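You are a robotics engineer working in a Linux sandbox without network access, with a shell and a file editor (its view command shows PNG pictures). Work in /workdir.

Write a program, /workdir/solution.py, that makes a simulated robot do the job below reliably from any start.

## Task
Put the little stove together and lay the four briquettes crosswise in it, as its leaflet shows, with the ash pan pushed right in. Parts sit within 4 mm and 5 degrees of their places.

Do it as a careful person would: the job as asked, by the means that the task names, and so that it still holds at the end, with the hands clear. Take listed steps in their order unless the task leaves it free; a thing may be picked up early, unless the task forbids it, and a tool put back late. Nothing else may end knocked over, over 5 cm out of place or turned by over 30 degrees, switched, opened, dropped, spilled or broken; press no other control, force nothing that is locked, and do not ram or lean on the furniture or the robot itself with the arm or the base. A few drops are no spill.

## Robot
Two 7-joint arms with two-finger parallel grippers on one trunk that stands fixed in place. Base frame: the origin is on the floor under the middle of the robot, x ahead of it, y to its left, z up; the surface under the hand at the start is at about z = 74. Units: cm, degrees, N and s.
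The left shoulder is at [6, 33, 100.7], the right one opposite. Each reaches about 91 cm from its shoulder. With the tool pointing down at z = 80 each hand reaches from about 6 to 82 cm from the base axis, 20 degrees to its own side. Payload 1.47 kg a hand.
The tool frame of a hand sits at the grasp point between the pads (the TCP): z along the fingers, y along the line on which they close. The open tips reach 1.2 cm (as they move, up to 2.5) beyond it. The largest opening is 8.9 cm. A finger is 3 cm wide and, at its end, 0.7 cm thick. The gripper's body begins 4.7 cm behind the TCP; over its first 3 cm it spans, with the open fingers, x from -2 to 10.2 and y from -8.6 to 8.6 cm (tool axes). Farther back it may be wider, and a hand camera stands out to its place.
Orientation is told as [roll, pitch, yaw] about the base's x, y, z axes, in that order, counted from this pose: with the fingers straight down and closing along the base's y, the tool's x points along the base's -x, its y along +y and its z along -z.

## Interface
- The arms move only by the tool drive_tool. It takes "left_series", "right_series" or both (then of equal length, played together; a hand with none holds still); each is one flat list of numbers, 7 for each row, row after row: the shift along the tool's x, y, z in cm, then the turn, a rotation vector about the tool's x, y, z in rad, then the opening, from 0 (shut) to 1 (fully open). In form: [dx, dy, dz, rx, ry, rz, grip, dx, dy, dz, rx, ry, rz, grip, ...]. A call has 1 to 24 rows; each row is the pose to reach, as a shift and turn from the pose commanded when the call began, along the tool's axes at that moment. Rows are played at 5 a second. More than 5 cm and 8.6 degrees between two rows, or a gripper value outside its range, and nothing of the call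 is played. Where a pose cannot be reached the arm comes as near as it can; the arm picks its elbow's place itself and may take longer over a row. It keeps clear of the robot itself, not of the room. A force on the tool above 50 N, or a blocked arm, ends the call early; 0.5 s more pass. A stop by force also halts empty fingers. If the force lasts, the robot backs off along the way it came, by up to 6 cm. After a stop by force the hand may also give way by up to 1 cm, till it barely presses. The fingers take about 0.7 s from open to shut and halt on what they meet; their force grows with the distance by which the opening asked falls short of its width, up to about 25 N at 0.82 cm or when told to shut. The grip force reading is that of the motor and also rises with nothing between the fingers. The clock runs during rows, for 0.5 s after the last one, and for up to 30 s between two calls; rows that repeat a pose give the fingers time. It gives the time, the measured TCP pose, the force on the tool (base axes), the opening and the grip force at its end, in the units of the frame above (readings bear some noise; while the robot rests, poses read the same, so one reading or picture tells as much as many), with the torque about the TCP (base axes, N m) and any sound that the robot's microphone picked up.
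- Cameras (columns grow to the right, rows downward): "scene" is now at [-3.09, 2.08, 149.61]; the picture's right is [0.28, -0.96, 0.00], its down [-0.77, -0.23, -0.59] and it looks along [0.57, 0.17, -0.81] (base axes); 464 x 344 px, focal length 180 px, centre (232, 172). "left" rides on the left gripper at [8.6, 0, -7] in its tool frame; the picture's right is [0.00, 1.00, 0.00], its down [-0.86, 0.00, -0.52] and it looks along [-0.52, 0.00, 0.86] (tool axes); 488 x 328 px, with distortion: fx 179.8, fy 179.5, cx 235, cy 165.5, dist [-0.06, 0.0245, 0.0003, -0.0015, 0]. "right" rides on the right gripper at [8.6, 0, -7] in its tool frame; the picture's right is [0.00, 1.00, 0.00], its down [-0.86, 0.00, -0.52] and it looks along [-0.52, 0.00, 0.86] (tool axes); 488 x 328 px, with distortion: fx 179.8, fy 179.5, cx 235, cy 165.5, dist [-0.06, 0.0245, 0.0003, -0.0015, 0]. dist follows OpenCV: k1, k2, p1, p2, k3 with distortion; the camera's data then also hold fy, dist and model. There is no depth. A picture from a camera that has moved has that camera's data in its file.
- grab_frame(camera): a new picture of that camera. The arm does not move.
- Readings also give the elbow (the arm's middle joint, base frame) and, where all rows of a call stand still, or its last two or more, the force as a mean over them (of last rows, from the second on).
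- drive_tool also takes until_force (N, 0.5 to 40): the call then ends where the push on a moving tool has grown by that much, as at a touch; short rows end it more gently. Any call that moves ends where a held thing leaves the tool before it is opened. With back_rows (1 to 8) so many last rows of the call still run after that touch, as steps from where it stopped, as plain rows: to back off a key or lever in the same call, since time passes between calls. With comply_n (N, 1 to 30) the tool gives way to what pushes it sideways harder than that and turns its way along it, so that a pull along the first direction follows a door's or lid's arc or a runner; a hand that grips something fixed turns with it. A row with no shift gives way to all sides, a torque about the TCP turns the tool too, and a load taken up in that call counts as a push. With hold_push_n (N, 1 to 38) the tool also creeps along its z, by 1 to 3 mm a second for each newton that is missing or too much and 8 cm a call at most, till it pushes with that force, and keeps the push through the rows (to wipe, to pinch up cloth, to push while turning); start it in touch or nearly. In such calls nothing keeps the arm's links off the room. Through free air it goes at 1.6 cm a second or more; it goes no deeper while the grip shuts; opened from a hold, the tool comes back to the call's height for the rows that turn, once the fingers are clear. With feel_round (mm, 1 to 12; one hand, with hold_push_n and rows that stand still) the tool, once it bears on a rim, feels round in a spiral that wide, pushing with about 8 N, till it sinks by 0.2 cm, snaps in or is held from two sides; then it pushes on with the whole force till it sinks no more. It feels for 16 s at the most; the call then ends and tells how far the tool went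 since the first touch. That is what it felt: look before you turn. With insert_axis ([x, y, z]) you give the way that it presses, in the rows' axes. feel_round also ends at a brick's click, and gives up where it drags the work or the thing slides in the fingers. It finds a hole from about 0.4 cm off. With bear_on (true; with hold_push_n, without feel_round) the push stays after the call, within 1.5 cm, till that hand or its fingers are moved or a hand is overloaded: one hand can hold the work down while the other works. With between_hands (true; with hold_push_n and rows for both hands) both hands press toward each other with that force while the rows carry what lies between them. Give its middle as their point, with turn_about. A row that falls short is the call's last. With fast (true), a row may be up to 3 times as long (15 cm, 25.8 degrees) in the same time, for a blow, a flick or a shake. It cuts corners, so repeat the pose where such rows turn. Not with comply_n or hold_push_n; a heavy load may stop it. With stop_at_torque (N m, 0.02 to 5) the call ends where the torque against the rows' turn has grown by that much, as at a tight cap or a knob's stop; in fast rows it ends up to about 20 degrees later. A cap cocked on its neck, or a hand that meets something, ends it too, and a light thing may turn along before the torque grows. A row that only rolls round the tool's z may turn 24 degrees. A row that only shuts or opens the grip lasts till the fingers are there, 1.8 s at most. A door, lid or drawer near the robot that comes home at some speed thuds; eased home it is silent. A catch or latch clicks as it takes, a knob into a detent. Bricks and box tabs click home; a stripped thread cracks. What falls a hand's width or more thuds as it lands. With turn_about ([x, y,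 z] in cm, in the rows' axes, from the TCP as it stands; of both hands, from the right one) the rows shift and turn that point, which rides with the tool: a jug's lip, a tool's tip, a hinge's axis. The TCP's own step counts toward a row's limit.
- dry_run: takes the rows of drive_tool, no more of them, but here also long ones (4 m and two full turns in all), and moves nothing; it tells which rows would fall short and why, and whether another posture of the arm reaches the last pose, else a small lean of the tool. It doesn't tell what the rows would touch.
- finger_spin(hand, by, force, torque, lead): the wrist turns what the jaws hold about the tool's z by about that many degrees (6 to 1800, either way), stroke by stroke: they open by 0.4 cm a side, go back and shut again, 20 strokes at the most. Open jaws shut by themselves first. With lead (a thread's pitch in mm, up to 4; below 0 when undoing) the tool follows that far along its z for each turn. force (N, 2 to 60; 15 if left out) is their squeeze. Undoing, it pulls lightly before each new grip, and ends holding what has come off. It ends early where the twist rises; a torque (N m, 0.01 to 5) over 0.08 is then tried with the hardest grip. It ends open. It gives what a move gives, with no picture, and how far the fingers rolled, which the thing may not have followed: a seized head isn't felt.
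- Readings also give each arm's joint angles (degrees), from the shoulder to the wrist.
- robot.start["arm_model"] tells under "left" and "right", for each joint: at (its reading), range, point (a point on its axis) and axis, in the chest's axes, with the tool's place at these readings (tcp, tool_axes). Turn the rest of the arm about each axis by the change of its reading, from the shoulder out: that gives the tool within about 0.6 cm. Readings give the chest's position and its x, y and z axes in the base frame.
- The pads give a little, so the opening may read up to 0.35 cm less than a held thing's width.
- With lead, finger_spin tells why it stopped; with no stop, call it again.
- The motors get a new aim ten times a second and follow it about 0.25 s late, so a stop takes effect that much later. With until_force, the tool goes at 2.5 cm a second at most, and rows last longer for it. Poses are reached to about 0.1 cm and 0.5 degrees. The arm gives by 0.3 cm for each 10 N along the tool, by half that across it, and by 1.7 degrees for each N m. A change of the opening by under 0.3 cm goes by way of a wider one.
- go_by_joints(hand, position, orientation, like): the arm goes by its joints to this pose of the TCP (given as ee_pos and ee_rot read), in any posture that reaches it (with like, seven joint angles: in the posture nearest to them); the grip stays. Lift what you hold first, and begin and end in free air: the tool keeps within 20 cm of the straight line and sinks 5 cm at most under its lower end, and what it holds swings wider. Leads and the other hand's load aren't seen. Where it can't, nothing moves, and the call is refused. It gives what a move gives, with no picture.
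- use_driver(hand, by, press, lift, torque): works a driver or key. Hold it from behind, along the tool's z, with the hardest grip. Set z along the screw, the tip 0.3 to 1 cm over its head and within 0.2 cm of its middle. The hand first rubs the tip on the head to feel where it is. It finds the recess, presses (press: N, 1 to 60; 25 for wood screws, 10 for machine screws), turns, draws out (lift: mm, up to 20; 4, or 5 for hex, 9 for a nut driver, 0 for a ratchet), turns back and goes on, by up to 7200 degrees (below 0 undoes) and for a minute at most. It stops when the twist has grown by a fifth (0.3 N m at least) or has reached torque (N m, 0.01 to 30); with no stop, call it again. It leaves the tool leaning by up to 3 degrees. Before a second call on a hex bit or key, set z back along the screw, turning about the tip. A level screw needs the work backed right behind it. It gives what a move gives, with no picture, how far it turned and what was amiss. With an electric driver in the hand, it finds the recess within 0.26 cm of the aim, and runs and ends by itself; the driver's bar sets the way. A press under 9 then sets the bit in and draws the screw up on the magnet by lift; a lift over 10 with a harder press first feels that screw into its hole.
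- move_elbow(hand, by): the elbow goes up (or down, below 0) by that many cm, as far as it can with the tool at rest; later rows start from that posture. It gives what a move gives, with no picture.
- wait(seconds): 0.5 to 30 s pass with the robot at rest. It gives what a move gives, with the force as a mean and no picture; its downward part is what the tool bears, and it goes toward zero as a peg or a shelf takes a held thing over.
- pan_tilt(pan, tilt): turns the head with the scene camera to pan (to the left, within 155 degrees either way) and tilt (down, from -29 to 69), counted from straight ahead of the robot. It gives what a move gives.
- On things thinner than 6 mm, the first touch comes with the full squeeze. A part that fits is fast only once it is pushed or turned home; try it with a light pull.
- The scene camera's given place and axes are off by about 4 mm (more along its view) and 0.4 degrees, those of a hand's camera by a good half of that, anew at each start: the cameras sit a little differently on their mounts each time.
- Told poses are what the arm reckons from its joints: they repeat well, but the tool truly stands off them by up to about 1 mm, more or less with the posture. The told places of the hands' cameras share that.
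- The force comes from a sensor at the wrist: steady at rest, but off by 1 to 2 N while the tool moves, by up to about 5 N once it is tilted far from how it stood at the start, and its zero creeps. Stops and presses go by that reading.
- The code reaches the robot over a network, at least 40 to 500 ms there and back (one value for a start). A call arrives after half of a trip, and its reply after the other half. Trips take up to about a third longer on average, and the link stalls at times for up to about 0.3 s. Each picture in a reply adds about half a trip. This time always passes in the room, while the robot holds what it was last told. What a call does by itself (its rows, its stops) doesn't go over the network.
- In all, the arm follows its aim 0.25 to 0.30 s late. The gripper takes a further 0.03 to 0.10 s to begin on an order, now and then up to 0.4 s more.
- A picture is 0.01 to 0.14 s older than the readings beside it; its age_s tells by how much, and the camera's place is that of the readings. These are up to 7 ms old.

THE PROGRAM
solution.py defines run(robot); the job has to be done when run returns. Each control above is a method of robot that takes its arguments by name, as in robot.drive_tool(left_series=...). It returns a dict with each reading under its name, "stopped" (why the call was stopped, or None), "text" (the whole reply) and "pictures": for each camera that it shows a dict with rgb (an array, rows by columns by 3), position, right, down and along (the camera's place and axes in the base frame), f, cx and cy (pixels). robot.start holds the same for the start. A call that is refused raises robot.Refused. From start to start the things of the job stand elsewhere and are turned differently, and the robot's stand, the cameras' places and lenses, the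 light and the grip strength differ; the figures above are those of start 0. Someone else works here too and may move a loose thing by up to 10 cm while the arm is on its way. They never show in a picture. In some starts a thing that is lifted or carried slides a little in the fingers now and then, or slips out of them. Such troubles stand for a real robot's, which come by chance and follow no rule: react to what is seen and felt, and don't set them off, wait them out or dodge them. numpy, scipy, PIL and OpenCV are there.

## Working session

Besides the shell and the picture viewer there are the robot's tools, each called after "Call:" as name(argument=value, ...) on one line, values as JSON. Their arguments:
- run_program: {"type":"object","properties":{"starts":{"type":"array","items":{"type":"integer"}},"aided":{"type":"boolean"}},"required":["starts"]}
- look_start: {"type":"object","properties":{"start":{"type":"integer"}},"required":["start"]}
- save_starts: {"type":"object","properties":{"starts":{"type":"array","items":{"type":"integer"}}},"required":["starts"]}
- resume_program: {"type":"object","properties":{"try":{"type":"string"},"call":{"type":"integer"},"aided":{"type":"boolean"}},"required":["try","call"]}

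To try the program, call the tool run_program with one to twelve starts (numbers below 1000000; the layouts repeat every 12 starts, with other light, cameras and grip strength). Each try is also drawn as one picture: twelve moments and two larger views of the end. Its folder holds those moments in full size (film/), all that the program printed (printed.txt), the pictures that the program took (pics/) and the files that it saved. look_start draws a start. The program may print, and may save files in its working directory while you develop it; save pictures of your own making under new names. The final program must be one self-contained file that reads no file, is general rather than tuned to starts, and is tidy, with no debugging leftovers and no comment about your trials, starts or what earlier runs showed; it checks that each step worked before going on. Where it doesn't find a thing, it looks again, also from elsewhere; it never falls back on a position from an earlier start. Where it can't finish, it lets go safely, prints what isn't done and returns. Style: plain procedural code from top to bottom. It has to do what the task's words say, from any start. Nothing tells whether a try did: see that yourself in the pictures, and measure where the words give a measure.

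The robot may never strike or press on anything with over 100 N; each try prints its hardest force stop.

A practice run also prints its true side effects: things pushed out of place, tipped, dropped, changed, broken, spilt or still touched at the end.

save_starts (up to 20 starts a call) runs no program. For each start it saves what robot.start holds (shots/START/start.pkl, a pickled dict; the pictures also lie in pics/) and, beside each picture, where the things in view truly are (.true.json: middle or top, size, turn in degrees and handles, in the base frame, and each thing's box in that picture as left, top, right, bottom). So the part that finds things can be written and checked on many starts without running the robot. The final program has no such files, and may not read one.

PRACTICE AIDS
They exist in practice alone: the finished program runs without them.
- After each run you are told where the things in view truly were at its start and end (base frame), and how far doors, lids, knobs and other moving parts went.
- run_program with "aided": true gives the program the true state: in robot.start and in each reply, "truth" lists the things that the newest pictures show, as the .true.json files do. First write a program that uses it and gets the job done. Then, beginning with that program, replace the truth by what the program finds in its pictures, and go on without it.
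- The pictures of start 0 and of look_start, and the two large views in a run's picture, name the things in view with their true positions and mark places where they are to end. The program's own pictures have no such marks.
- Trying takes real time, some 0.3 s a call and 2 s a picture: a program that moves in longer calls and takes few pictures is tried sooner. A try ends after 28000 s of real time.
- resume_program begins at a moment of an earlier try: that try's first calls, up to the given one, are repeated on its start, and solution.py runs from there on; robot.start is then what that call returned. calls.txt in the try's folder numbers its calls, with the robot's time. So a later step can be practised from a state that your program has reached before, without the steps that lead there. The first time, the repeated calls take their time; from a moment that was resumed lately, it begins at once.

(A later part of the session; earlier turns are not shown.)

```bash
cd /workdir && cat src/c_vision.py
```

```text
# ---------------------------------------------------------------- pictures

CAMERA = pose((8.56, 0, -7.03), (0, -31.15, 0)) @ pose(turn=(0, 0, 90))   # in the tool's frame

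# kind: its colour, the heights at which its outline is sought, and how true its shape is
LOOKS = {"frame": ("blue", (0.5, 4.9, 13.5), 0.03), "pan": ("steel", (1.5,), 0.04), "grate": ("dark", (0.6,), 0.03),
         "briquette": ("dark", (1.75,), 0.12), "pot rest": ("dark", (0.9,), 0.03),
         "narrow tile": ("beige", (8.5,), 0.06), "wide tile": ("red", (8.5,), 0.06)}


def ramp(x, zero, one):
    return np.clip((x - zero) / (one - zero), 0, 1)


def camera(view):
    return view["told"] @ state["mount"][view["hand"]]


def pixels(view, points):
    """Projects points given in the camera's frame."""
    depth = np.maximum(points[..., 2], 0.3)
    x, y = points[..., 0] / depth, points[..., 1] / depth
    fx, fy, cx, cy, k1, k2, p1, p2, k3 = view["lens"]
    r = np.minimum(x * x + y * y, 4)
    s = 1 + r * (k1 + r * (k2 + r * k3))
    return np.stack([fx * (x * s + 2 * p1 * x * y + p2 * (r + 2 * x * x)) + cx,
                     fy * (y * s + p1 * (r + 2 * y * y) + 2 * p2 * x * y) + cy], -1)


def sample(image, uv, method=cv2.INTER_LINEAR):
    """Reads an image at a list or a grid of pixels; it is 0 outside."""
    if uv.ndim == 2:
        return sample(image, uv[:, None], method)[:, 0]
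    return cv2.remap(image, np.clip(uv, -9, 9999).astype(np.float32), None, method)


def seen_at(view, image, points):
    return sample(image, pixels(view, placed(inv(camera(view)), points)))


def uncovered(view, things):
    """A mask of the pixels that show none of the things' boxes."""
    mask = np.ones(view["image"].shape[:2], np.uint8)
    for boxes, T in things:
        for piece in boxes:
            points = placed(inv(camera(view)) @ T, skin(piece[None], 3))
            points = points[points[:, 2] > np.maximum(0.3 * norm(points[:, :2], axis=1), 1)]
            if len(points):
                cv2.fillConvexPoly(mask, cv2.convexHull(np.rint(pixels(view, points)).astype(np.int32)), 0)
    return cv2.erode(mask, np.ones((5, 5)), borderValue=0).astype(np.float32)


def view_of(hand, picture, width):
    told = pose(picture["position"])
    told[:3, :3] = Rotation.from_matrix(np.array([picture["right"], picture["down"], picture["along"]]).T).as_matrix()
    view = {"hand": hand, "told": told, "image": cv2.GaussianBlur(picture["rgb"].astype(np.float32), (0, 0), 0.5),
            "lens": (picture["f"], picture.get("fy", picture["f"]), picture["cx"], picture["cy"],
                     *picture.get("dist", np.zeros(5)))}
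    view["clear"] = uncovered(view, [(hand_boxes(width)[:-2], told @ inv(CAMERA))])
    return view


def look(hand):
    view = view_of(hand, snapshot(hand), opening(hand))
    note_tool(hand, view["told"] @ inv(CAMERA), 0.4)
    return view


def snapshot(hand):
    return state["robot"].grab_frame(camera=hand)["pictures"][hand]


def log_colour(view):
    return np.log(cv2.GaussianBlur(view["image"], (0, 0), 0.6) + 4)


def learn_wood(hand, views):
    """Takes the bench's colour in this camera as the measure for all other colours."""
    bench = np.array([(x, y, TABLE) for x in range(35, 75) for y in range(-30, 30)], float)
    tones = np.concatenate([seen_at(view, log_colour(view), bench)[seen_at(view, view["clear"], bench) > 0.9]
                            for view in views])
    state["wood"][hand] = np.median(tones[tones[:, 0] - tones[:, 2] > 0.2], axis=0)


def colour(view, name):
    """For each pixel, how well it matches a named colour, from 0 to 1."""
    if "wood" not in view:
        r, g, b = np.moveaxis(log_colour(view) - state["wood"][view["hand"]], 2, 0)
        warm, green, light = r - b, g - (r + b) / 2, (r + g + b) / 3
        blue = ramp(warm, -0.75, -1.05)
        grey = ramp(warm + 0.35 * np.minimum(light + 0.3, 0), -0.2, -0.45) * ramp(green, 0.03, 0)
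        grey *= ramp(warm, -1.25, -0.95)
        red = ramp(green, -0.08, -0.16) * ramp(warm, 0, 0.2)
        view.update(blue=blue, dark=grey * ramp(light, 0.1, -0.1), steel=np.maximum(grey * ramp(light, -0.5, 0), red),
                    beige=ramp(green, -0.01, 0.02) * ramp(green - 0.2 * warm, 0.03, 0.06) * ramp(light, -1.5, 0.6),
                    red=red * ramp(light, -2, 0), wood=ramp(abs(warm), 0.18, 0.08) * ramp(abs(green), 0.05, 0.025))
    return view[name]


# ---------------------------------------------------------------- fitting a shape to pictures

def in_sight(view, points, others):
    """Which points lie in the picture, hidden neither by the hand nor by other things."""
    seen = seen_at(view, view["clear"], points) > 0.9
    for boxes, T in others:
        seen[seen] = ~hides(boxes, placed(inv(T), camera(view)[:3, 3]), placed(inv(T), points[seen]))
    return seen


def visible_edges(kind, T, view, others):
    """Edge points that the view shows, their directions, and on which sides the part lies."""
    to_camera = inv(camera(view)) @ T
    eye = inv(to_camera)[:3, 3]
    if kind == "briquette":
        hull = cv2.convexHull(pixels(view, placed(to_camera, BRIQUETTE_SKIN)).astype(np.float32), returnPoints=False)
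        corners = BRIQUETTE_SKIN[hull[:, 0]]
        runs = [(a + (b - a) * (i + 0.5) / n, unit(b - a)) for a, b in zip(corners, np.roll(corners, -1, 0))
                for n in [int(norm(b - a) / 0.3) + 1] for i in range(n)]
        points, directions = np.moveaxis(np.array(runs), 1, 0)
    else:
        points, directions = edges(kind)
        every = slice(None, None, 2 if norm(eye) > 30 and len(points) > 1000 else 1)
        points, directions = points[every], directions[every]
    keep = in_sight(view, placed(T, points), others)
    keep &= norm(np.cross(directions, unit(points - eye)), axis=1) > 0.3
    points, directions = points[keep], directions[keep]
    across = unit(np.cross(directions, points - eye))
    margin = 0.6 if kind == "briquette" else 0.15
    sides = np.array([hides(SHAPES[kind], eye, eye + 3 * (points + s * margin * across - eye)) for s in (1, -1)]).T
    if kind == "briquette":
        inward = (across * ((0, 0, 1.75) - points)).sum(1)
        sides = np.array([inward > 0, inward <= 0]).T
    return points, directions, sides


def edge_evidence(kind, T, view, others, about, span, play):
    """Across each visible edge: the picture's contrast, and how the edge moves with part and camera."""
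    points, directions, sides = visible_edges(kind, T, view, others)
    if len(points) < 5:
        return None
    to_camera = inv(camera(view)) @ T
    q = placed(to_camera, points)
    uv = pixels(view, q)
    along = unit(pixels(view, placed(to_camera, points + 0.01 * directions)) - uv)
    normal = along[:, ::-1] * (1, -1)
    rate = np.stack([((pixels(view, q + 0.01 * e) - uv) * normal).sum(1) / 0.01 for e in np.eye(3)], 1)
    to_about = inv(about) @ camera(view)
    push = rate @ to_about[:3, :3].T
    J = np.zeros((len(q), 18))
    J[:, :6] = np.c_[push, np.radians(np.cross(placed(to_about, q), push))]
    J[:, 6 + 6 * HANDS.index(view["hand"]):][:, :6] = -np.c_[rate, np.radians(np.cross(q, rate))]

    line = uv[:, None] + np.arange(-span - 2, span + 2.1, 0.5)[:, None] * normal[:, None]
    tones = sum(sample(view["image"], line + s * along[:, None], cv2.INTER_CUBIC) for s in (-1, 0, 1)) / 3
    contrast = norm(tones[:, 5:-3] - tones[:, 3:-5], axis=2) * sample(view["clear"], line[:, 4:-4])
    own = ramp(sample(colour(view, LOOKS[kind][0]), line), 0, 0.5)
    inside, outside = (np.maximum(own[:, 8:] * s[:, :1], own[:, :-8] * s[:, 1:]) for s in (sides, ~sides))
    own = inside * (1 - 0.7 * outside * (LOOKS[kind][0] != "dark"))

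    offsets = uv[:, None] - uv
    apart = abs((offsets * normal[:, None]).sum(2))
    crowded = ((apart > 0.4) & (apart < 2.6) & (norm(offsets, axis=2) < 4.5) & (abs(normal @ normal.T) > 0.8)).any(1)
    error = np.hypot(0.3, max(LOOKS[kind][2], play) * norm(rate, axis=1)) * np.where(crowded, 3, 1)
    in_line = ((apart < 2) & (abs(normal @ normal.T) > 0.95)).sum(1)
    return J, contrast, 0.3 + 0.7 * own, error, 4 / (5 + in_line), ~sides.all(1)


def best_twist(J, strength, spread, span):
    """Of many twists within the spread, the one that puts most edges on contrast."""
    few = slice(None, None, len(J) // 500 + 1)
    J, strength = J[few, :6], strength[few]
    best, rows = np.zeros(6), np.arange(len(J))
    for scale in (1, 0.3, 0.1):
        blur = max(0.1 * scale * np.median(norm(J * spread, axis=1)), 0.5)
        soft = cv2.GaussianBlur(strength.astype(np.float32), (0, 1), 2 * blur)
        twists = best + SCATTER * spread * scale
        at = np.clip(np.rint(2 * (twists @ J.T + span)).astype(int), 0, 4 * span)
        best = twists[np.argmax(soft[rows, at].mean(1) * (1 - 0.01 * ((twists / spread) ** 2).sum(1)))]
    return best


SCATTER = np.vstack([np.zeros(6), np.random.default_rng(0).normal(size=(4000, 6))])


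def fit(kind, T, views, spread, others=(), about=None, riders=(), calibrate=False):
    """Fits a part's pose to the pictures, and with calibrate also the cameras' mounts.

    spread is how far the pose may be off, along and about the axes of about (or its own).
    others may hide the part; riders are kinds and poses on the part that move with it.
    Returns the pose and the share of its outline that the pictures bear out.
    """
    about, pieces = T if about is None else about, [(kind, np.eye(4)), *riders]
    spread = np.concatenate([spread, np.tile(np.repeat([0.2, 0.4], 3), 2) * (1 if calibrate else 1e-4)])
    total, share = np.zeros(18), 0.0
    for span in (36, 8, 4):
        hiding = [*others, *[(solid(name), T @ seat) for name, seat in pieces]]
        evidence = [e for name, seat in pieces for view in views
                    if (e := edge_evidence(name, T @ seat, view, hiding, about, span, 0.12 * (name != kind)))]
        if not evidence:
            return T, 0.0
        J, contrast, own, error, worth, outline = (np.concatenate(column) for column in zip(*evidence))
        twist = np.zeros(18)
        if span > 8:
            twist[:6] = best_twist(J, np.minimum(contrast, 25) * own * (worth / error)[:, None] ** 0.5, spread[:6], span)
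        else:
            left, middle, right = contrast[:, :-2], contrast[:, 1:-1], contrast[:, 2:]
            peaks = ((middle >= left) & (middle > right)) * np.sqrt(middle) * own[:, 1:-1]
            places = np.arange(0.5 - span, span - 0.4, 0.5) + 0.25 * (left - right) / np.minimum(left + right - 2 * middle, -1e-3)
            rows = np.arange(len(J))
            for loose in np.array([1, 0.6, 0.3, 0.1]) * span / 4:
                width = np.minimum(error, 1.5) + loose
                pick = np.argmax(peaks * np.exp(-0.5 * ((places - (J @ twist)[:, None]) / (2 * width[:, None])) ** 2), 1)
                offset = places[rows, pick]
                firm = ramp(middle[rows, pick], 3, 14) * own[rows, pick + 1] * (peaks[rows, pick] > 0)
                for _ in range(3):
                    weight = worth * firm / error ** 2 / (1 + ((offset - J @ twist) / width) ** 2) ** 2
                    twist = np.linalg.solve((J.T * weight) @ J + np.diag(spread ** -2.0),
                                            (J.T * weight) @ offset - total / spread ** 2)
            borne = (abs(offset - J @ twist) < 0.3 + 1.2 * np.minimum(error, 1.5)) * ramp(firm, 0.1, 0.5)
            counts = np.where(outline, 1, 0.4)
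            share = borne @ counts / (counts.sum() + 8)
        total += twist
        step = about @ pose(twist[:3], twist[3:6]) @ inv(about)
        T, about = step @ T, step @ about
        for hand, change in zip(HANDS, twist[6:].reshape(2, 6) * calibrate):
            state["mount"][hand] = state["mount"][hand] @ pose(change[:3], change[3:])
    return T, share


def on_table(shift, turn, height=0.05):
    """The spread of a pose that can only slide and turn on a level surface."""
    return np.array([shift, shift, height, 0.1, 0.1, turn])


# ---------------------------------------------------------------- finding parts

CELL = 0.4
BENCH = np.stack(np.meshgrid(np.arange(18, 94, CELL), np.arange(-66, 70, CELL), indexing="ij"), -1)


def bench_points(height):
    return np.dstack([BENCH, np.full(BENCH.shape[:2], TABLE + height)])


def seen_from_above(name, views, masks, height):
    """For each bench cell, how well the pictures agree on the colour at that height."""
    points = bench_points(height)
    total, weights = 0, 1e-9
    for view, mask in zip(views, masks):
        rays = camera(view)[:3, 3] - points
        weight = seen_at(view, mask, points) * (np.maximum(rays[..., 2], 0) / norm(rays, axis=2)) ** 4
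        total = total + weight * np.log1p(8 * seen_at(view, colour(view, name), points))
        weights = weights + weight
    return (np.expm1(total / weights) / 8).astype(np.float32)


def candidates(kind, views, others, base, count):
    """Scores and level poses at which the part's colour, seen from above, has the part's outline."""
    name, heights, _ = LOOKS[kind]
    masks = [view["clear"] * uncovered(view, others) for view in views]
    cells = np.stack(np.meshgrid(*[np.arange(-40, 41) * CELL] * 2, [0], indexing="ij"), -1).reshape(-1, 3)
    yaws = np.arange(0, 360 // len(flips(kind)), 4)
    scores, found = np.zeros((len(yaws), *BENCH.shape[:2])), []
    for height in heights:
        plan = seen_from_above(name, views, masks, base + height)
        flattened = SHAPES[kind][SHAPES[kind][:, 1, 2] > height - 1.4] * (1, 1, 0) + [(0, 0, -9), (0, 0, 9)]
        for score, yaw in zip(scores, yaws):
            outside = distance_to(flattened, placed(flat(0, 0, 0, -yaw), cells)).reshape(81, 81)
            inner, ring = ramp(outside, 0.2, -0.2), ramp(outside, -0.2, 0.2) * (outside < 1.1)
            score += cv2.filter2D(plan, -1, inner / inner.sum() - ring / ring.sum())
    for _ in range(count):
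        k, i, j = np.unravel_index(scores.argmax(), scores.shape)
        if scores[k, i, j] < 0.1:
            break
        found.append((scores[k, i, j], flat(*BENCH[i, j], TABLE + base, yaws[k])))
        scores[abs(wrap((yaws - yaws[k]) * 360 / (yaws[-1] + 4))) < 50, max(i - 6, 0):i + 7, max(j - 6, 0):j + 7] = 0
    return found


def footprint(kind, T):
    """Distance of each bench cell from the part, seen from above."""
    points = placed(T, skin(SHAPES[kind], CELL))[:, :2]
    i, j = np.clip(np.rint((points - BENCH[0, 0]) / CELL).astype(int), 0, np.array(BENCH.shape[:2]) - 1).T
    free = np.ones(BENCH.shape[:2], np.uint8)
    free[i, j] = 0
    return cv2.distanceTransform(free, cv2.DIST_L2, 5) * CELL


def things(*but):
    """Boxes and poses of all that is known, but for the named parts."""
    known = [(solid(p["kind"]), p["pose"]) for p in parts if all(p is not q for q in but)]
    return known + [(RACK_SLOT, T) for T in state["rack"]] + SHELF


def frame_pose():
    return parts[0]["pose"]


def open_steps():
    return [step for step in range(len(PLACES)) if all(p["step"] != step for p in parts)]


def set_frame(F):
    """Notes a new pose of the frame; what is built in goes along."""
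    change = F @ inv(frame_pose())
    for part in parts:
        if part["built"]:
            part["pose"] = change @ part["pose"]


def fit_frame(F, views, spread, calibrate=False):
    """Fits the frame together with the tiles and rests that cover it."""
    built = [p for p in parts[1:] if p["built"]]
    riders = [PLACES[p["step"]] for p in built if LAYERS[p["step"]] > 3]
    inside = [(solid(p["kind"]), F @ inv(frame_pose()) @ p["pose"]) for p in built if LAYERS[p["step"]] <= 3]
    return fit("frame", F, views, spread, things(*parts[:1], *built) + inside, None, riders, calibrate)


def find_frame(views):
    """Finds the frame. The first time, the two cameras' mounts are measured on it as well."""
    first, results = not parts, []
    if not first:
        F, share = fit_frame(frame_pose(), views, on_table(0.4, 2))
        if share > 0.72:
            set_frame(F)
            return True
    for score, F in candidates("frame", views, [], 0, 6):
        if first:
            state["mount"] = {hand: np.eye(4) for hand in HANDS}
        for spread in (on_table(0.6, 3), on_table(0.2, 1)):
            F, share = fit_frame(F, views, spread, first)
        results.append((0.5 * score + share, share, F, dict(state["mount"])))
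    if not results or max(r[1] for r in results) < 0.6:
        return False
    _, _, F, state["mount"] = max(results, key=lambda r: r[0])
    if first:
        parts.append({"kind": "frame", "pose": F, "built": True, "step": None})
    set_frame(F)
    return True


def missing_kinds():
    """A kind for each part that has not been found."""
    kinds = [kind for kind, _ in PLACES]
    for part in parts[1:]:
        kinds.remove(part["kind"])
    return kinds


@functools.cache
def core(kind):
    """Points a little way inside a part."""
    inset = np.minimum(0.25, 0.45 * np.diff(SHAPES[kind], axis=1)) * [[1], [-1]]
    return skin(SHAPES[kind] + inset, 1)


def add_part(kind, T):
    """Notes a part that has been found, unless something known takes up that room."""
    if max(np.mean(distance_to(boxes, placed(inv(P) @ T, core(kind))) < -0.1) for boxes, P in things()) < 0.1:
        parts.append({"kind": kind, "pose": T, "built": False, "step": None})


def find_on_bench(views):
    """Finds the parts that stand the right way up on the bench or in the rack."""
    slots, state["rack"] = state["rack"], []
    for kind in ("pan", "grate", "narrow tile", "wide tile", "pot rest", "briquette"):
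        results, racked = [], "tile" in kind
        if kind in missing_kinds():
            for score, T in candidates(kind, views, things()[:1], 0.8 * racked, missing_kinds().count(kind) + 5):
                T, share = fit(kind, T, views, on_table(0.5, 3), things() + [(RACK_SLOT, T)] * racked)
                results.append((score + share, T))
        for value, T in sorted(results, key=lambda r: -r[0]):
            body = placed(T, skin(SHAPES[kind], 1))
            shared = np.mean([distance_to(boxes, placed(inv(P), body)) < 0.3 for boxes, P in things()], axis=1)
            if kind in missing_kinds() and value > 0.95 and shared.max() < 0.15:
                parts.append({"kind": kind, "pose": T, "built": False, "step": None})
                state["rack"] += [T] * racked
    if all(any(gap(T, slot)[0] < 1.5 for slot in slots) for T in state["rack"]):
        state["rack"] = slots


def find_again(former, views):
    """Looks for each missing part round the pose at which it was last known."""
    for part in former:
        kind, T = part["kind"], part["pose"]
        if kind in missing_kinds():
            for scale in (1, 0.3):
                T, share = fit(kind, T, views, scale * np.array([0.6, 0.6, 0.4, 3, 3, 5]), things())
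            if share > 0.5:
                add_part(kind, T)


def map_clutter(views):
    """For each bench cell, up to what height something unknown may stand there."""
    masks = [view["clear"] * uncovered(view, things()[:-len(SHELF)]) for view in views]
    taken = np.min([footprint(p["kind"], p["pose"]) for p in parts], axis=0) > 2
    taken &= BENCH[..., 0] < SHELF_EDGE - 0.5
    state["clutter"] = np.zeros(BENCH.shape[:2])
    for height in np.arange(0, 17, 2.0):
        points = bench_points(height)
        seen = np.array([seen_at(view, mask, points) > 0.9 for view, mask in zip(views, masks)])
        wood = np.array([seen_at(view, colour(view, "wood"), points) > 0.5 for view in views])
        taken &= (seen & wood).sum(0) < 0.4 * seen.sum(0)
        state["clutter"][cv2.morphologyEx(taken.astype(np.uint8), cv2.MORPH_OPEN, np.ones((2, 2))) > 0] = height + 1


def at_cells(grid, points):
    """Reads a map of the bench at level positions."""
    cells = np.clip(np.rint((points[..., :2] - BENCH[0, 0]) / CELL).astype(int), 0, np.array(grid.shape) - 1)
    return grid[cells[..., 0], cells[..., 1]]
```

```bash
cd /workdir && cat src/d_motion.py src/e_plan.py
```

```text
# ---------------------------------------------------------------- arms

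SHOULDER = {"left": np.array([6.0, 33.0, 100.7]), "right": np.array([6.0, -33.0, 100.7])}
SIDE = {"left": 1, "right": -1}


def call(control, **arguments):
    """Uses a control of the robot and keeps its reading."""
    try:
        state["reading"] = getattr(state["robot"], control)(**arguments)
    except state["robot"].Refused as refusal:
        raise Trouble(f"the robot refused a move: {refusal}") from None
    return state["reading"]


def read_tool(hand):
    T = pose(state["reading"][hand + "_ee_pos"])
    T[:3, :3] = Rotation.from_euler("xyz", state["reading"][hand + "_ee_rot"], degrees=True).as_matrix()
    return T @ DOWN


def note_tool(hand, T, trust):
    """Notes where a tool is; a held part goes along.

    The arm rounds its aim, so the aim is tracked apart and follows a close reading only by trust.
    """
    aim = state["aim"][hand]
    distance, angle = gap(aim, T)
    trust = 1 if distance > 0.25 or angle > 0.8 else trust
    state["aim"][hand] = aim @ pose(trust * (inv(aim) @ T)[:3, 3], trust * turn_of(inv(aim) @ T))
    state["tool"][hand] = T
    if hand in state["held"]:
        state["held"][hand]["pose"] = T @ inv(state["held"][hand]["grip"])


def tool_pose(hand):
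    return state["tool"][hand]


def opening(hand):
    return state["reading"][hand + "_opening"]


def bearing(hand, point):
    out = point - SHOULDER[hand]
    return np.degrees(np.arctan2(out[1], out[0]))


def lean_and_yaw(T):
    """Splits a tool's orientation into a yaw followed by a lean about a level axis."""
    axis = np.cross(-UP, T[:3, 2])
    lean = unit(axis) * np.degrees(np.arctan2(norm(axis), -T[2, 2]))
    return lean, yaw_of(pose(turn=-lean) @ T @ DOWN)


def posture(hand, T):
    """With the elbow up: the cm that the arm could still stretch, and the roll of its last joint."""
    out = T[:3, 3] - 24.7 * T[:3, 2] - SHOULDER[hand]
    along = unit(out - T[:3, 2] * (out @ T[:3, 2]))
    return 64.9 - norm(out - 7.6 * along), np.degrees(np.arctan2(along @ T[:3, 1], along @ T[:3, 0]))


def in_reach(hand, T):
    """The pose, leant toward the shoulder as far as the arm needs it."""
    axis = unit(np.cross(T[:3, 3] - SHOULDER[hand], UP))
    for lean in range(0, 50, 2):
        leant = pose(T[:3, 3], lean * axis) @ pose(-T[:3, 3]) @ T
        if posture(hand, leant)[0] > 1.5:
            break
    return leant


def rows_between(hand, A, B, roll, step):
    """Poses from A to B; the tool turns the way round that the last joint allows."""
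    (lean_a, yaw_a), (lean_b, yaw_b) = lean_and_yaw(A), lean_and_yaw(B)
    turn = wrap(yaw_b - yaw_a)
    roll += turn - bearing(hand, B[:3, 3]) + bearing(hand, A[:3, 3])
    extra = -360 * np.sign(roll) * (abs(roll) > 180 and abs(turn) > 15)
    degrees = abs(turn + extra) + norm(lean_b - lean_a)
    count = int(np.ceil(max(norm(B[:3, 3] - A[:3, 3]) / step, degrees / min(8.0, 2.5 * step + 1), 1)))
    rows = [pose(A[:3, 3] + s * (B[:3, 3] - A[:3, 3]), lean_a + s * (lean_b - lean_a))
            @ flat(0, 0, 0, yaw_a + s * (turn + extra)) @ DOWN for s in np.arange(1, count + 1) / count]
    return rows, roll + extra


def move(hand, *poses, step=4.0, width=None, **options):
    """Drives the tool through the poses. Returns why it was stopped, or None."""
    if width is not None:
        state["grip"][hand] = float(np.clip(width / FULL_OPENING, 0, 1))
    rows, at = [], state["aim"][hand]
    roll = SIDE[hand] * state["reading"][hand + "_joint angles"][6]
    for T in poses:
        more, roll = rows_between(hand, at, T, roll, step)
        rows, at = rows + more, T
    for chunk in np.array_split(np.array(rows), int(np.ceil(len(rows) / 24))):
        series = [[*R[:3, 3], *np.radians(turn_of(R)), state["grip"][hand]] for R in inv(state["aim"][hand]) @ chunk]
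        stopped = call("drive_tool", **{hand + "_series": np.ravel(series).tolist()}, **options)["stopped"]
        state["aim"][hand] = chunk[-1]
        note_tool(hand, read_tool(hand), 1 if stopped else 0.1)
        if hand in state["held"] and opening(hand) < GRIPS[state["held"][hand]["kind"]][1] - 0.45:
            raise Trouble(f"the {state['held'].pop(hand)['kind']} slipped out of the fingers")
        if stopped:
            return stopped
    return None


def set_grip(hand, width):
    state["grip"][hand] = float(np.clip(width / FULL_OPENING, 0, 1))
    call("drive_tool", **{hand + "_series": [0, 0, 0, 0, 0, 0, state["grip"][hand]] * 3})


# ---------------------------------------------------------------- choosing grasps

# kind: where the fingertips close on it, its width there, the opening to come with,
# and how far the tool may lean along the part and across it
GRIPS = {"pan": ((-2.9, 0, 0.35), 1.5, 4.0, 10, 3), "grate": ((0, 0, 0.72), 0.7, 3.0, 10, 3),
         "briquette": ((0, 0, 1.25), 3.5, 4.7, 30, 16), "pot rest": ((0, 0, 0.15), 1.8, 3.6, 15, 4),
         "narrow tile": ((0, 0, 6.6), 1.2, 2.4, 20, 7), "wide tile": ((0, 0, 6.6), 1.2, 2.4, 20, 7)}
OVERHEAD = 17.5   # height over the bench at which things are carried
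PAN_RUN = 14.2    # how far in front of its place the pan starts
TOUCH, FAR = 100, 1000   # the costs of a grasp at which the hand touches something, or is out of reach


def raised(T, height):
    return pose((0, 0, height)) @ T


@functools.cache
def hand_skin(width):
    return skin(hand_boxes(width), 0.7)


def strain(hand, T):
    """A cost for being near the end of the arm's reach or of the wrist's roll."""
    spare, roll = posture(hand, T)
    return 2 * max(2.5 - spare, 0) ** 2 + FAR * (spare < 0.3) + (max(abs(roll) - 130, 0) / 8) ** 2 + abs(roll) / 300


def crowding(T, width, others):
    """A cost for the hand coming close to things."""
    points = placed(T, hand_skin(width))
    cost = min(np.sum(points[:, 2] - TABLE < at_cells(state["clutter"], points)) / 8, 40)
    for boxes, P in others:
        local = placed(inv(P), points)
        near = local[((local > boxes[:, 0].min(0) - 1) & (local < boxes[:, 1].max(0) + 1)).all(1)]
        if len(near):
            distance = distance_to(boxes, near).min()
            cost += 8 * max(1 - distance, 0) ** 2 + TOUCH * (distance < 0.03)
    return cost


def way_in(kind, goal, built):
    """The part's poses from over its goal down to it."""
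    start = goal @ pose((-PAN_RUN, 0, 0)) if kind == "pan" and built else goal
    top = TABLE + OVERHEAD - goal[2, 3]
    return [raised(start, height) for height in np.linspace(top, 0, 6)] + [goal]


def best_goal(hand, part, grip, goal, built):
    """Of the ways round in which the part may lie at its goal, the one that suits this grip best."""
    options, others = [], things(part)
    for flip in flips(part["kind"]):
        tools = [T @ grip for T in way_in(part["kind"], goal @ flat(0, 0, 0, flip), built)]
        cost = max(strain(hand, T) for T in tools[1:])
        if cost < FAR:
            cost += max(crowding(T, GRIPS[part["kind"]][1] + 0.6, others) for T in tools[2:])
        options.append((cost, flip))
    return min(options)


def backed_off(T, distance):
    """The tool's pose, drawn back upward in the plane of its fingers."""
    return pose(distance * unit(UP - T[:3, 1] * T[2, 1])) @ T


def best_grasp(part, goal, built):
    """Cost, hand, the tool's pose on the part as it comes to grip, and once it has gripped."""
    site, width, wide, most, most_across = GRIPS[part["kind"]]
    round_part = part["kind"] == "briquette"
    pivot = pose((0, 0, 1.75) if round_part else site)
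    others, options = things(part), []
    for hand, flip, lean, slide in itertools.product(HANDS, (0, 180), np.arange(-most, most + 1, 5.0),
                                                     (0, -2, 2) if round_part else (0,)):
        square = (pose(site, (0, 0, flip)) @ pose((slide + np.clip(-0.04 * lean, -0.8, 0.8), 0, 0), (0, lean, 0))
                  @ DOWN @ pose((0, 0, -tip_reach(width) - 1.5 * np.tan(np.radians(abs(lean))))))
        for across in np.linspace(-most_across, most_across, 9):
            pick = pivot @ pose(turn=(across, 0, 0)) @ inv(pivot) @ square
            tools = [backed_off(part["pose"] @ pick, distance) for distance in (0, 2, 4.5)]
            cost = 6 * (lean / most) ** 2 + 6 * abs(across / most_across) + abs(slide) + strain(hand, tools[2])
            options.append((cost, hand, pick, pick if round_part else square, tools))
    best, placing = (np.inf,), {}
    for cost, hand, pick, grip, tools in sorted(options, key=lambda option: option[0]):
        if cost > min(best[0], FAR):
            break
        cost += max(crowding(T, wide, others) for T in tools)
        if cost < best[0]:
            if (hand, id(grip)) not in placing:
                placing[hand, id(grip)] = best_goal(hand, part, grip, goal, built)[0]
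            best = min(best, (cost + placing[hand, id(grip)], hand, pick, grip), key=lambda option: option[0])
    return best


# ---------------------------------------------------------------- choosing where the frame stands

# Level poses are pairs of complex numbers here: a position and a heading.
POSTS = np.array([7.3 + 6.5j, -7.3 + 6.5j, 7.3 - 6.5j, -7.3 - 6.5j])
REACH = {"pan": 68, "grate": 67, "briquette": 69, "narrow tile": 66, "wide tile": 66, "pot rest": 68}
TRAIL = 14.5   # drawn by a post, the frame follows like a trailer of this length
FIXED = 1 << 20


def level(T):
    return complex(*T[:2, 3]), complex(*T[:2, 0])


def lifted(position, heading):
    return flat(position.real, position.imag, TABLE, np.degrees(np.angle(heading)))


def at_level(grid, points):
    return at_cells(grid, np.stack([points.real, points.imag], -1))


def drawn(position, heading, post, pull):
    """The frame's pose after a post has been drawn by a straight pull."""
    angle = np.angle(heading * post / pull)
    turned = heading * np.exp(1j * (2 * np.arctan(np.tan(angle / 2) * np.exp(-abs(pull) / TRAIL)) - angle))
    return position + pull + (heading - turned) * post, turned


def frame_outline():
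    corners = np.array([8.6 + 7.8j, 8.6 - 7.8j, 6.2 - 7.8j, 6.2 - 11.3j, 0.8 - 11.3j, 0.8 - 12.8j])
    corners = np.concatenate([corners, -corners[::-1].conj()])
    return np.concatenate([np.linspace(a, b, int(abs(b - a) / 1.2) + 1, endpoint=False)
                           for a, b in zip(corners, np.roll(corners, -1))])


def pan_corridor():
    return np.array([x + 1j * y for x in np.linspace(-6.6, 6.6, 11) for y in np.arange(-11.3, -28, -1.2)
                     if y > -23 or abs(x) < 3])


def beyond_reach(position, heading, places):
    """By how many cm the worst of these places lies too far for the hands that can fetch its part."""
    worst = np.zeros(np.shape(position))
    for kind, seat in places:
        spots = np.array([-10.7j, -(10.7 + PAN_RUN) * 1j] if kind == "pan" else [level(seat)[0]])
        spots = np.asarray(position)[..., None] + np.asarray(heading)[..., None] * spots
        for part in (p for p in parts if p["kind"] == kind and not p["built"]):
            far = {hand: norm((part["pose"][:3, 3] - SHOULDER[hand])[:2]) for hand in HANDS}
            over = [np.maximum(abs(spots - complex(*SHOULDER[hand][:2])) - REACH[kind], 26 - spots.real).max(-1)
                    for hand in HANDS if far[hand] <= max(min(far.values()), 66)]
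            worst = np.maximum(worst, np.min(over, axis=0))
    return worst


def obstacle_map():
    """For each bench cell, one bit for each loose part that lies there, and FIXED for the rest."""
    position, heading = level(frame_pose())
    bits = np.where((cv2.dilate(state["clutter"], np.ones((5, 5))) > 0) | (BENCH[..., 0] > SHELF_EDGE), FIXED, 0)
    room = np.full(bits.shape, 9.0)
    for i, part in enumerate(parts):
        if not part["built"]:
            distance = footprint(part["kind"], part["pose"])
            margin = np.clip(at_level(distance, position + heading * frame_outline()).min() - 0.45, 0, 0.9)
            bits |= np.where(distance <= margin, FIXED if "tile" in part["kind"] else 1 << i, 0)
            room = np.minimum(room, distance) if part["kind"] != "pan" else room
    for T in state["rack"]:
        bits |= np.where(footprint("narrow tile", T) <= 0.9, FIXED, 0)
    return bits, room


def in_pans_way(bits, position, heading):
    pans = sum(1 << i for i, part in enumerate(parts) if part["kind"] == "pan")
    corridor = np.asarray(position)[..., None] + np.asarray(heading)[..., None] * pan_corridor()
    return np.bitwise_or.reduce(at_level(bits, corridor), axis=-1) & ~pans


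def plan_frame(needed, later):
    """Up to three pulls that bring the places within reach, and the parts that lie in the way."""
    bits, room = obstacle_map()
    outline, farthest = frame_outline(), max(frame_pose()[0, 3], 60) + 1
    lengths, ways = np.arange(1.5, 25, 1.5), np.exp(1j * np.radians(np.arange(0, 360, 15)))
    shoulders = np.array([complex(*SHOULDER[hand][:2]) for hand in HANDS])

    def judge(position, heading, hit, effort):
        if needed[0][0] == "pan":
            hit = hit | in_pans_way(bits, position, heading)
        gap = at_level(room, position[:, None] + heading[:, None] * outline).min(1)
        return (effort + 25 * sum((hit >> i) & 1 for i in range(len(parts))) + 1000 * (hit >= FIXED)
                + 30 * beyond_reach(position, heading, needed) + np.minimum(3 * beyond_reach(position, heading, later), 15)
                + 2.5 * np.maximum(5 - gap, 0)), hit

    position, heading = level(frame_pose())
    cost, hit = judge(np.array([position]), np.array([heading]), np.array([0]), 0.0)
    best, beam = (cost[0], hit[0], []), [(position, heading, 0, 0.0, [])]
    for _ in range(3):
        grown = []
        for (position, heading, swept, effort, pulls), post in itertools.product(beam, POSTS):
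            pull = ways[abs(np.angle(heading * post / ways)) < np.radians(115), None] * lengths
            to, turned = drawn(position, heading, post, pull)
            touched = np.bitwise_or.reduce(at_level(bits, to[..., None] + turned[..., None] * outline), axis=2)
            touched = np.bitwise_or.accumulate(touched, axis=1) | swept
            hitch = position + heading * post
            far = np.maximum(abs((hitch + pull)[..., None] - shoulders), abs(hitch - shoulders)).min(2)
            keep = (touched < FIXED) & (far < 67) & (to.real < farthest) & (abs(pull) > 2)
            if keep.any():
                pull, to, turned, touched = pull[keep], to[keep], turned[keep], touched[keep]
                spent = effort + 7 + 0.3 * abs(pull)
                cost, hit = judge(to, turned, touched, spent)
                grown += [(cost[i], hit[i], (to[i], turned[i], touched[i], spent[i], pulls + [(post, pull[i])]))
                          for i in np.argsort(cost)[:40:2]]
        grown.sort(key=lambda option: option[0])
        if grown and grown[0][0] < best[0]:
            best = (*grown[0][:2], grown[0][2][4])
        beam = [option[2] for option in grown[:80:2]]
    if best[1] >= FIXED:
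        raise Trouble("there is no room to slide the pan in")
    return best[2], [part for i, part in enumerate(parts) if best[1] >> i & 1]


def free_spots(part, pulls=()):
    """Poses to put a part aside, clear of all else and of where the frame is going; the best first."""
    if "tile" in part["kind"]:
        return [T for T in state["rack"] if all(p is part or gap(T, p["pose"])[0] > 1.5 for p in parts)]
    position, heading = level(frame_pose())
    used = [position + heading * frame_outline()]
    for post, pull in pulls:
        used += [p + h * frame_outline() for p, h in zip(*drawn(position, heading, post, pull * np.linspace(0.1, 1, 10)))]
        position, heading = drawn(position, heading, post, pull)
    used = np.concatenate(used + [position + heading * pan_corridor()] * (0 in open_steps()))
    room = cv2.distanceTransform((state["clutter"] == 0).astype(np.uint8), cv2.DIST_L2, 5) * CELL
    room = np.min([room] + [footprint(p["kind"], p["pose"]) for p in parts if p is not part], axis=0)
    body, options = skin(SHAPES[part["kind"]], 1.5), []
    now, facing = level(part["pose"])
    for x, y, turn in itertools.product(range(30, 68, 2), range(-44, 45, 2), (0, 45, 90, 135)):
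        T = lifted(complex(x, y), facing * np.exp(1j * np.radians(turn)))
        points = placed(T, body)
        gap = at_cells(room, points).min()
        if gap > 1.5 and points[:, 0].min() > 26:
            gap = min(gap, abs((points[::4, 0] + 1j * points[::4, 1])[:, None] - used[::2]).min() - 1)
            options.append((6 * max(6 - gap, 0) + 100 * (gap < 1) + 0.5 * abs(complex(x, y) - now) + turn / 45, T))
    return [T for _, T in sorted(options, key=lambda option: option[0])[:400]]
```

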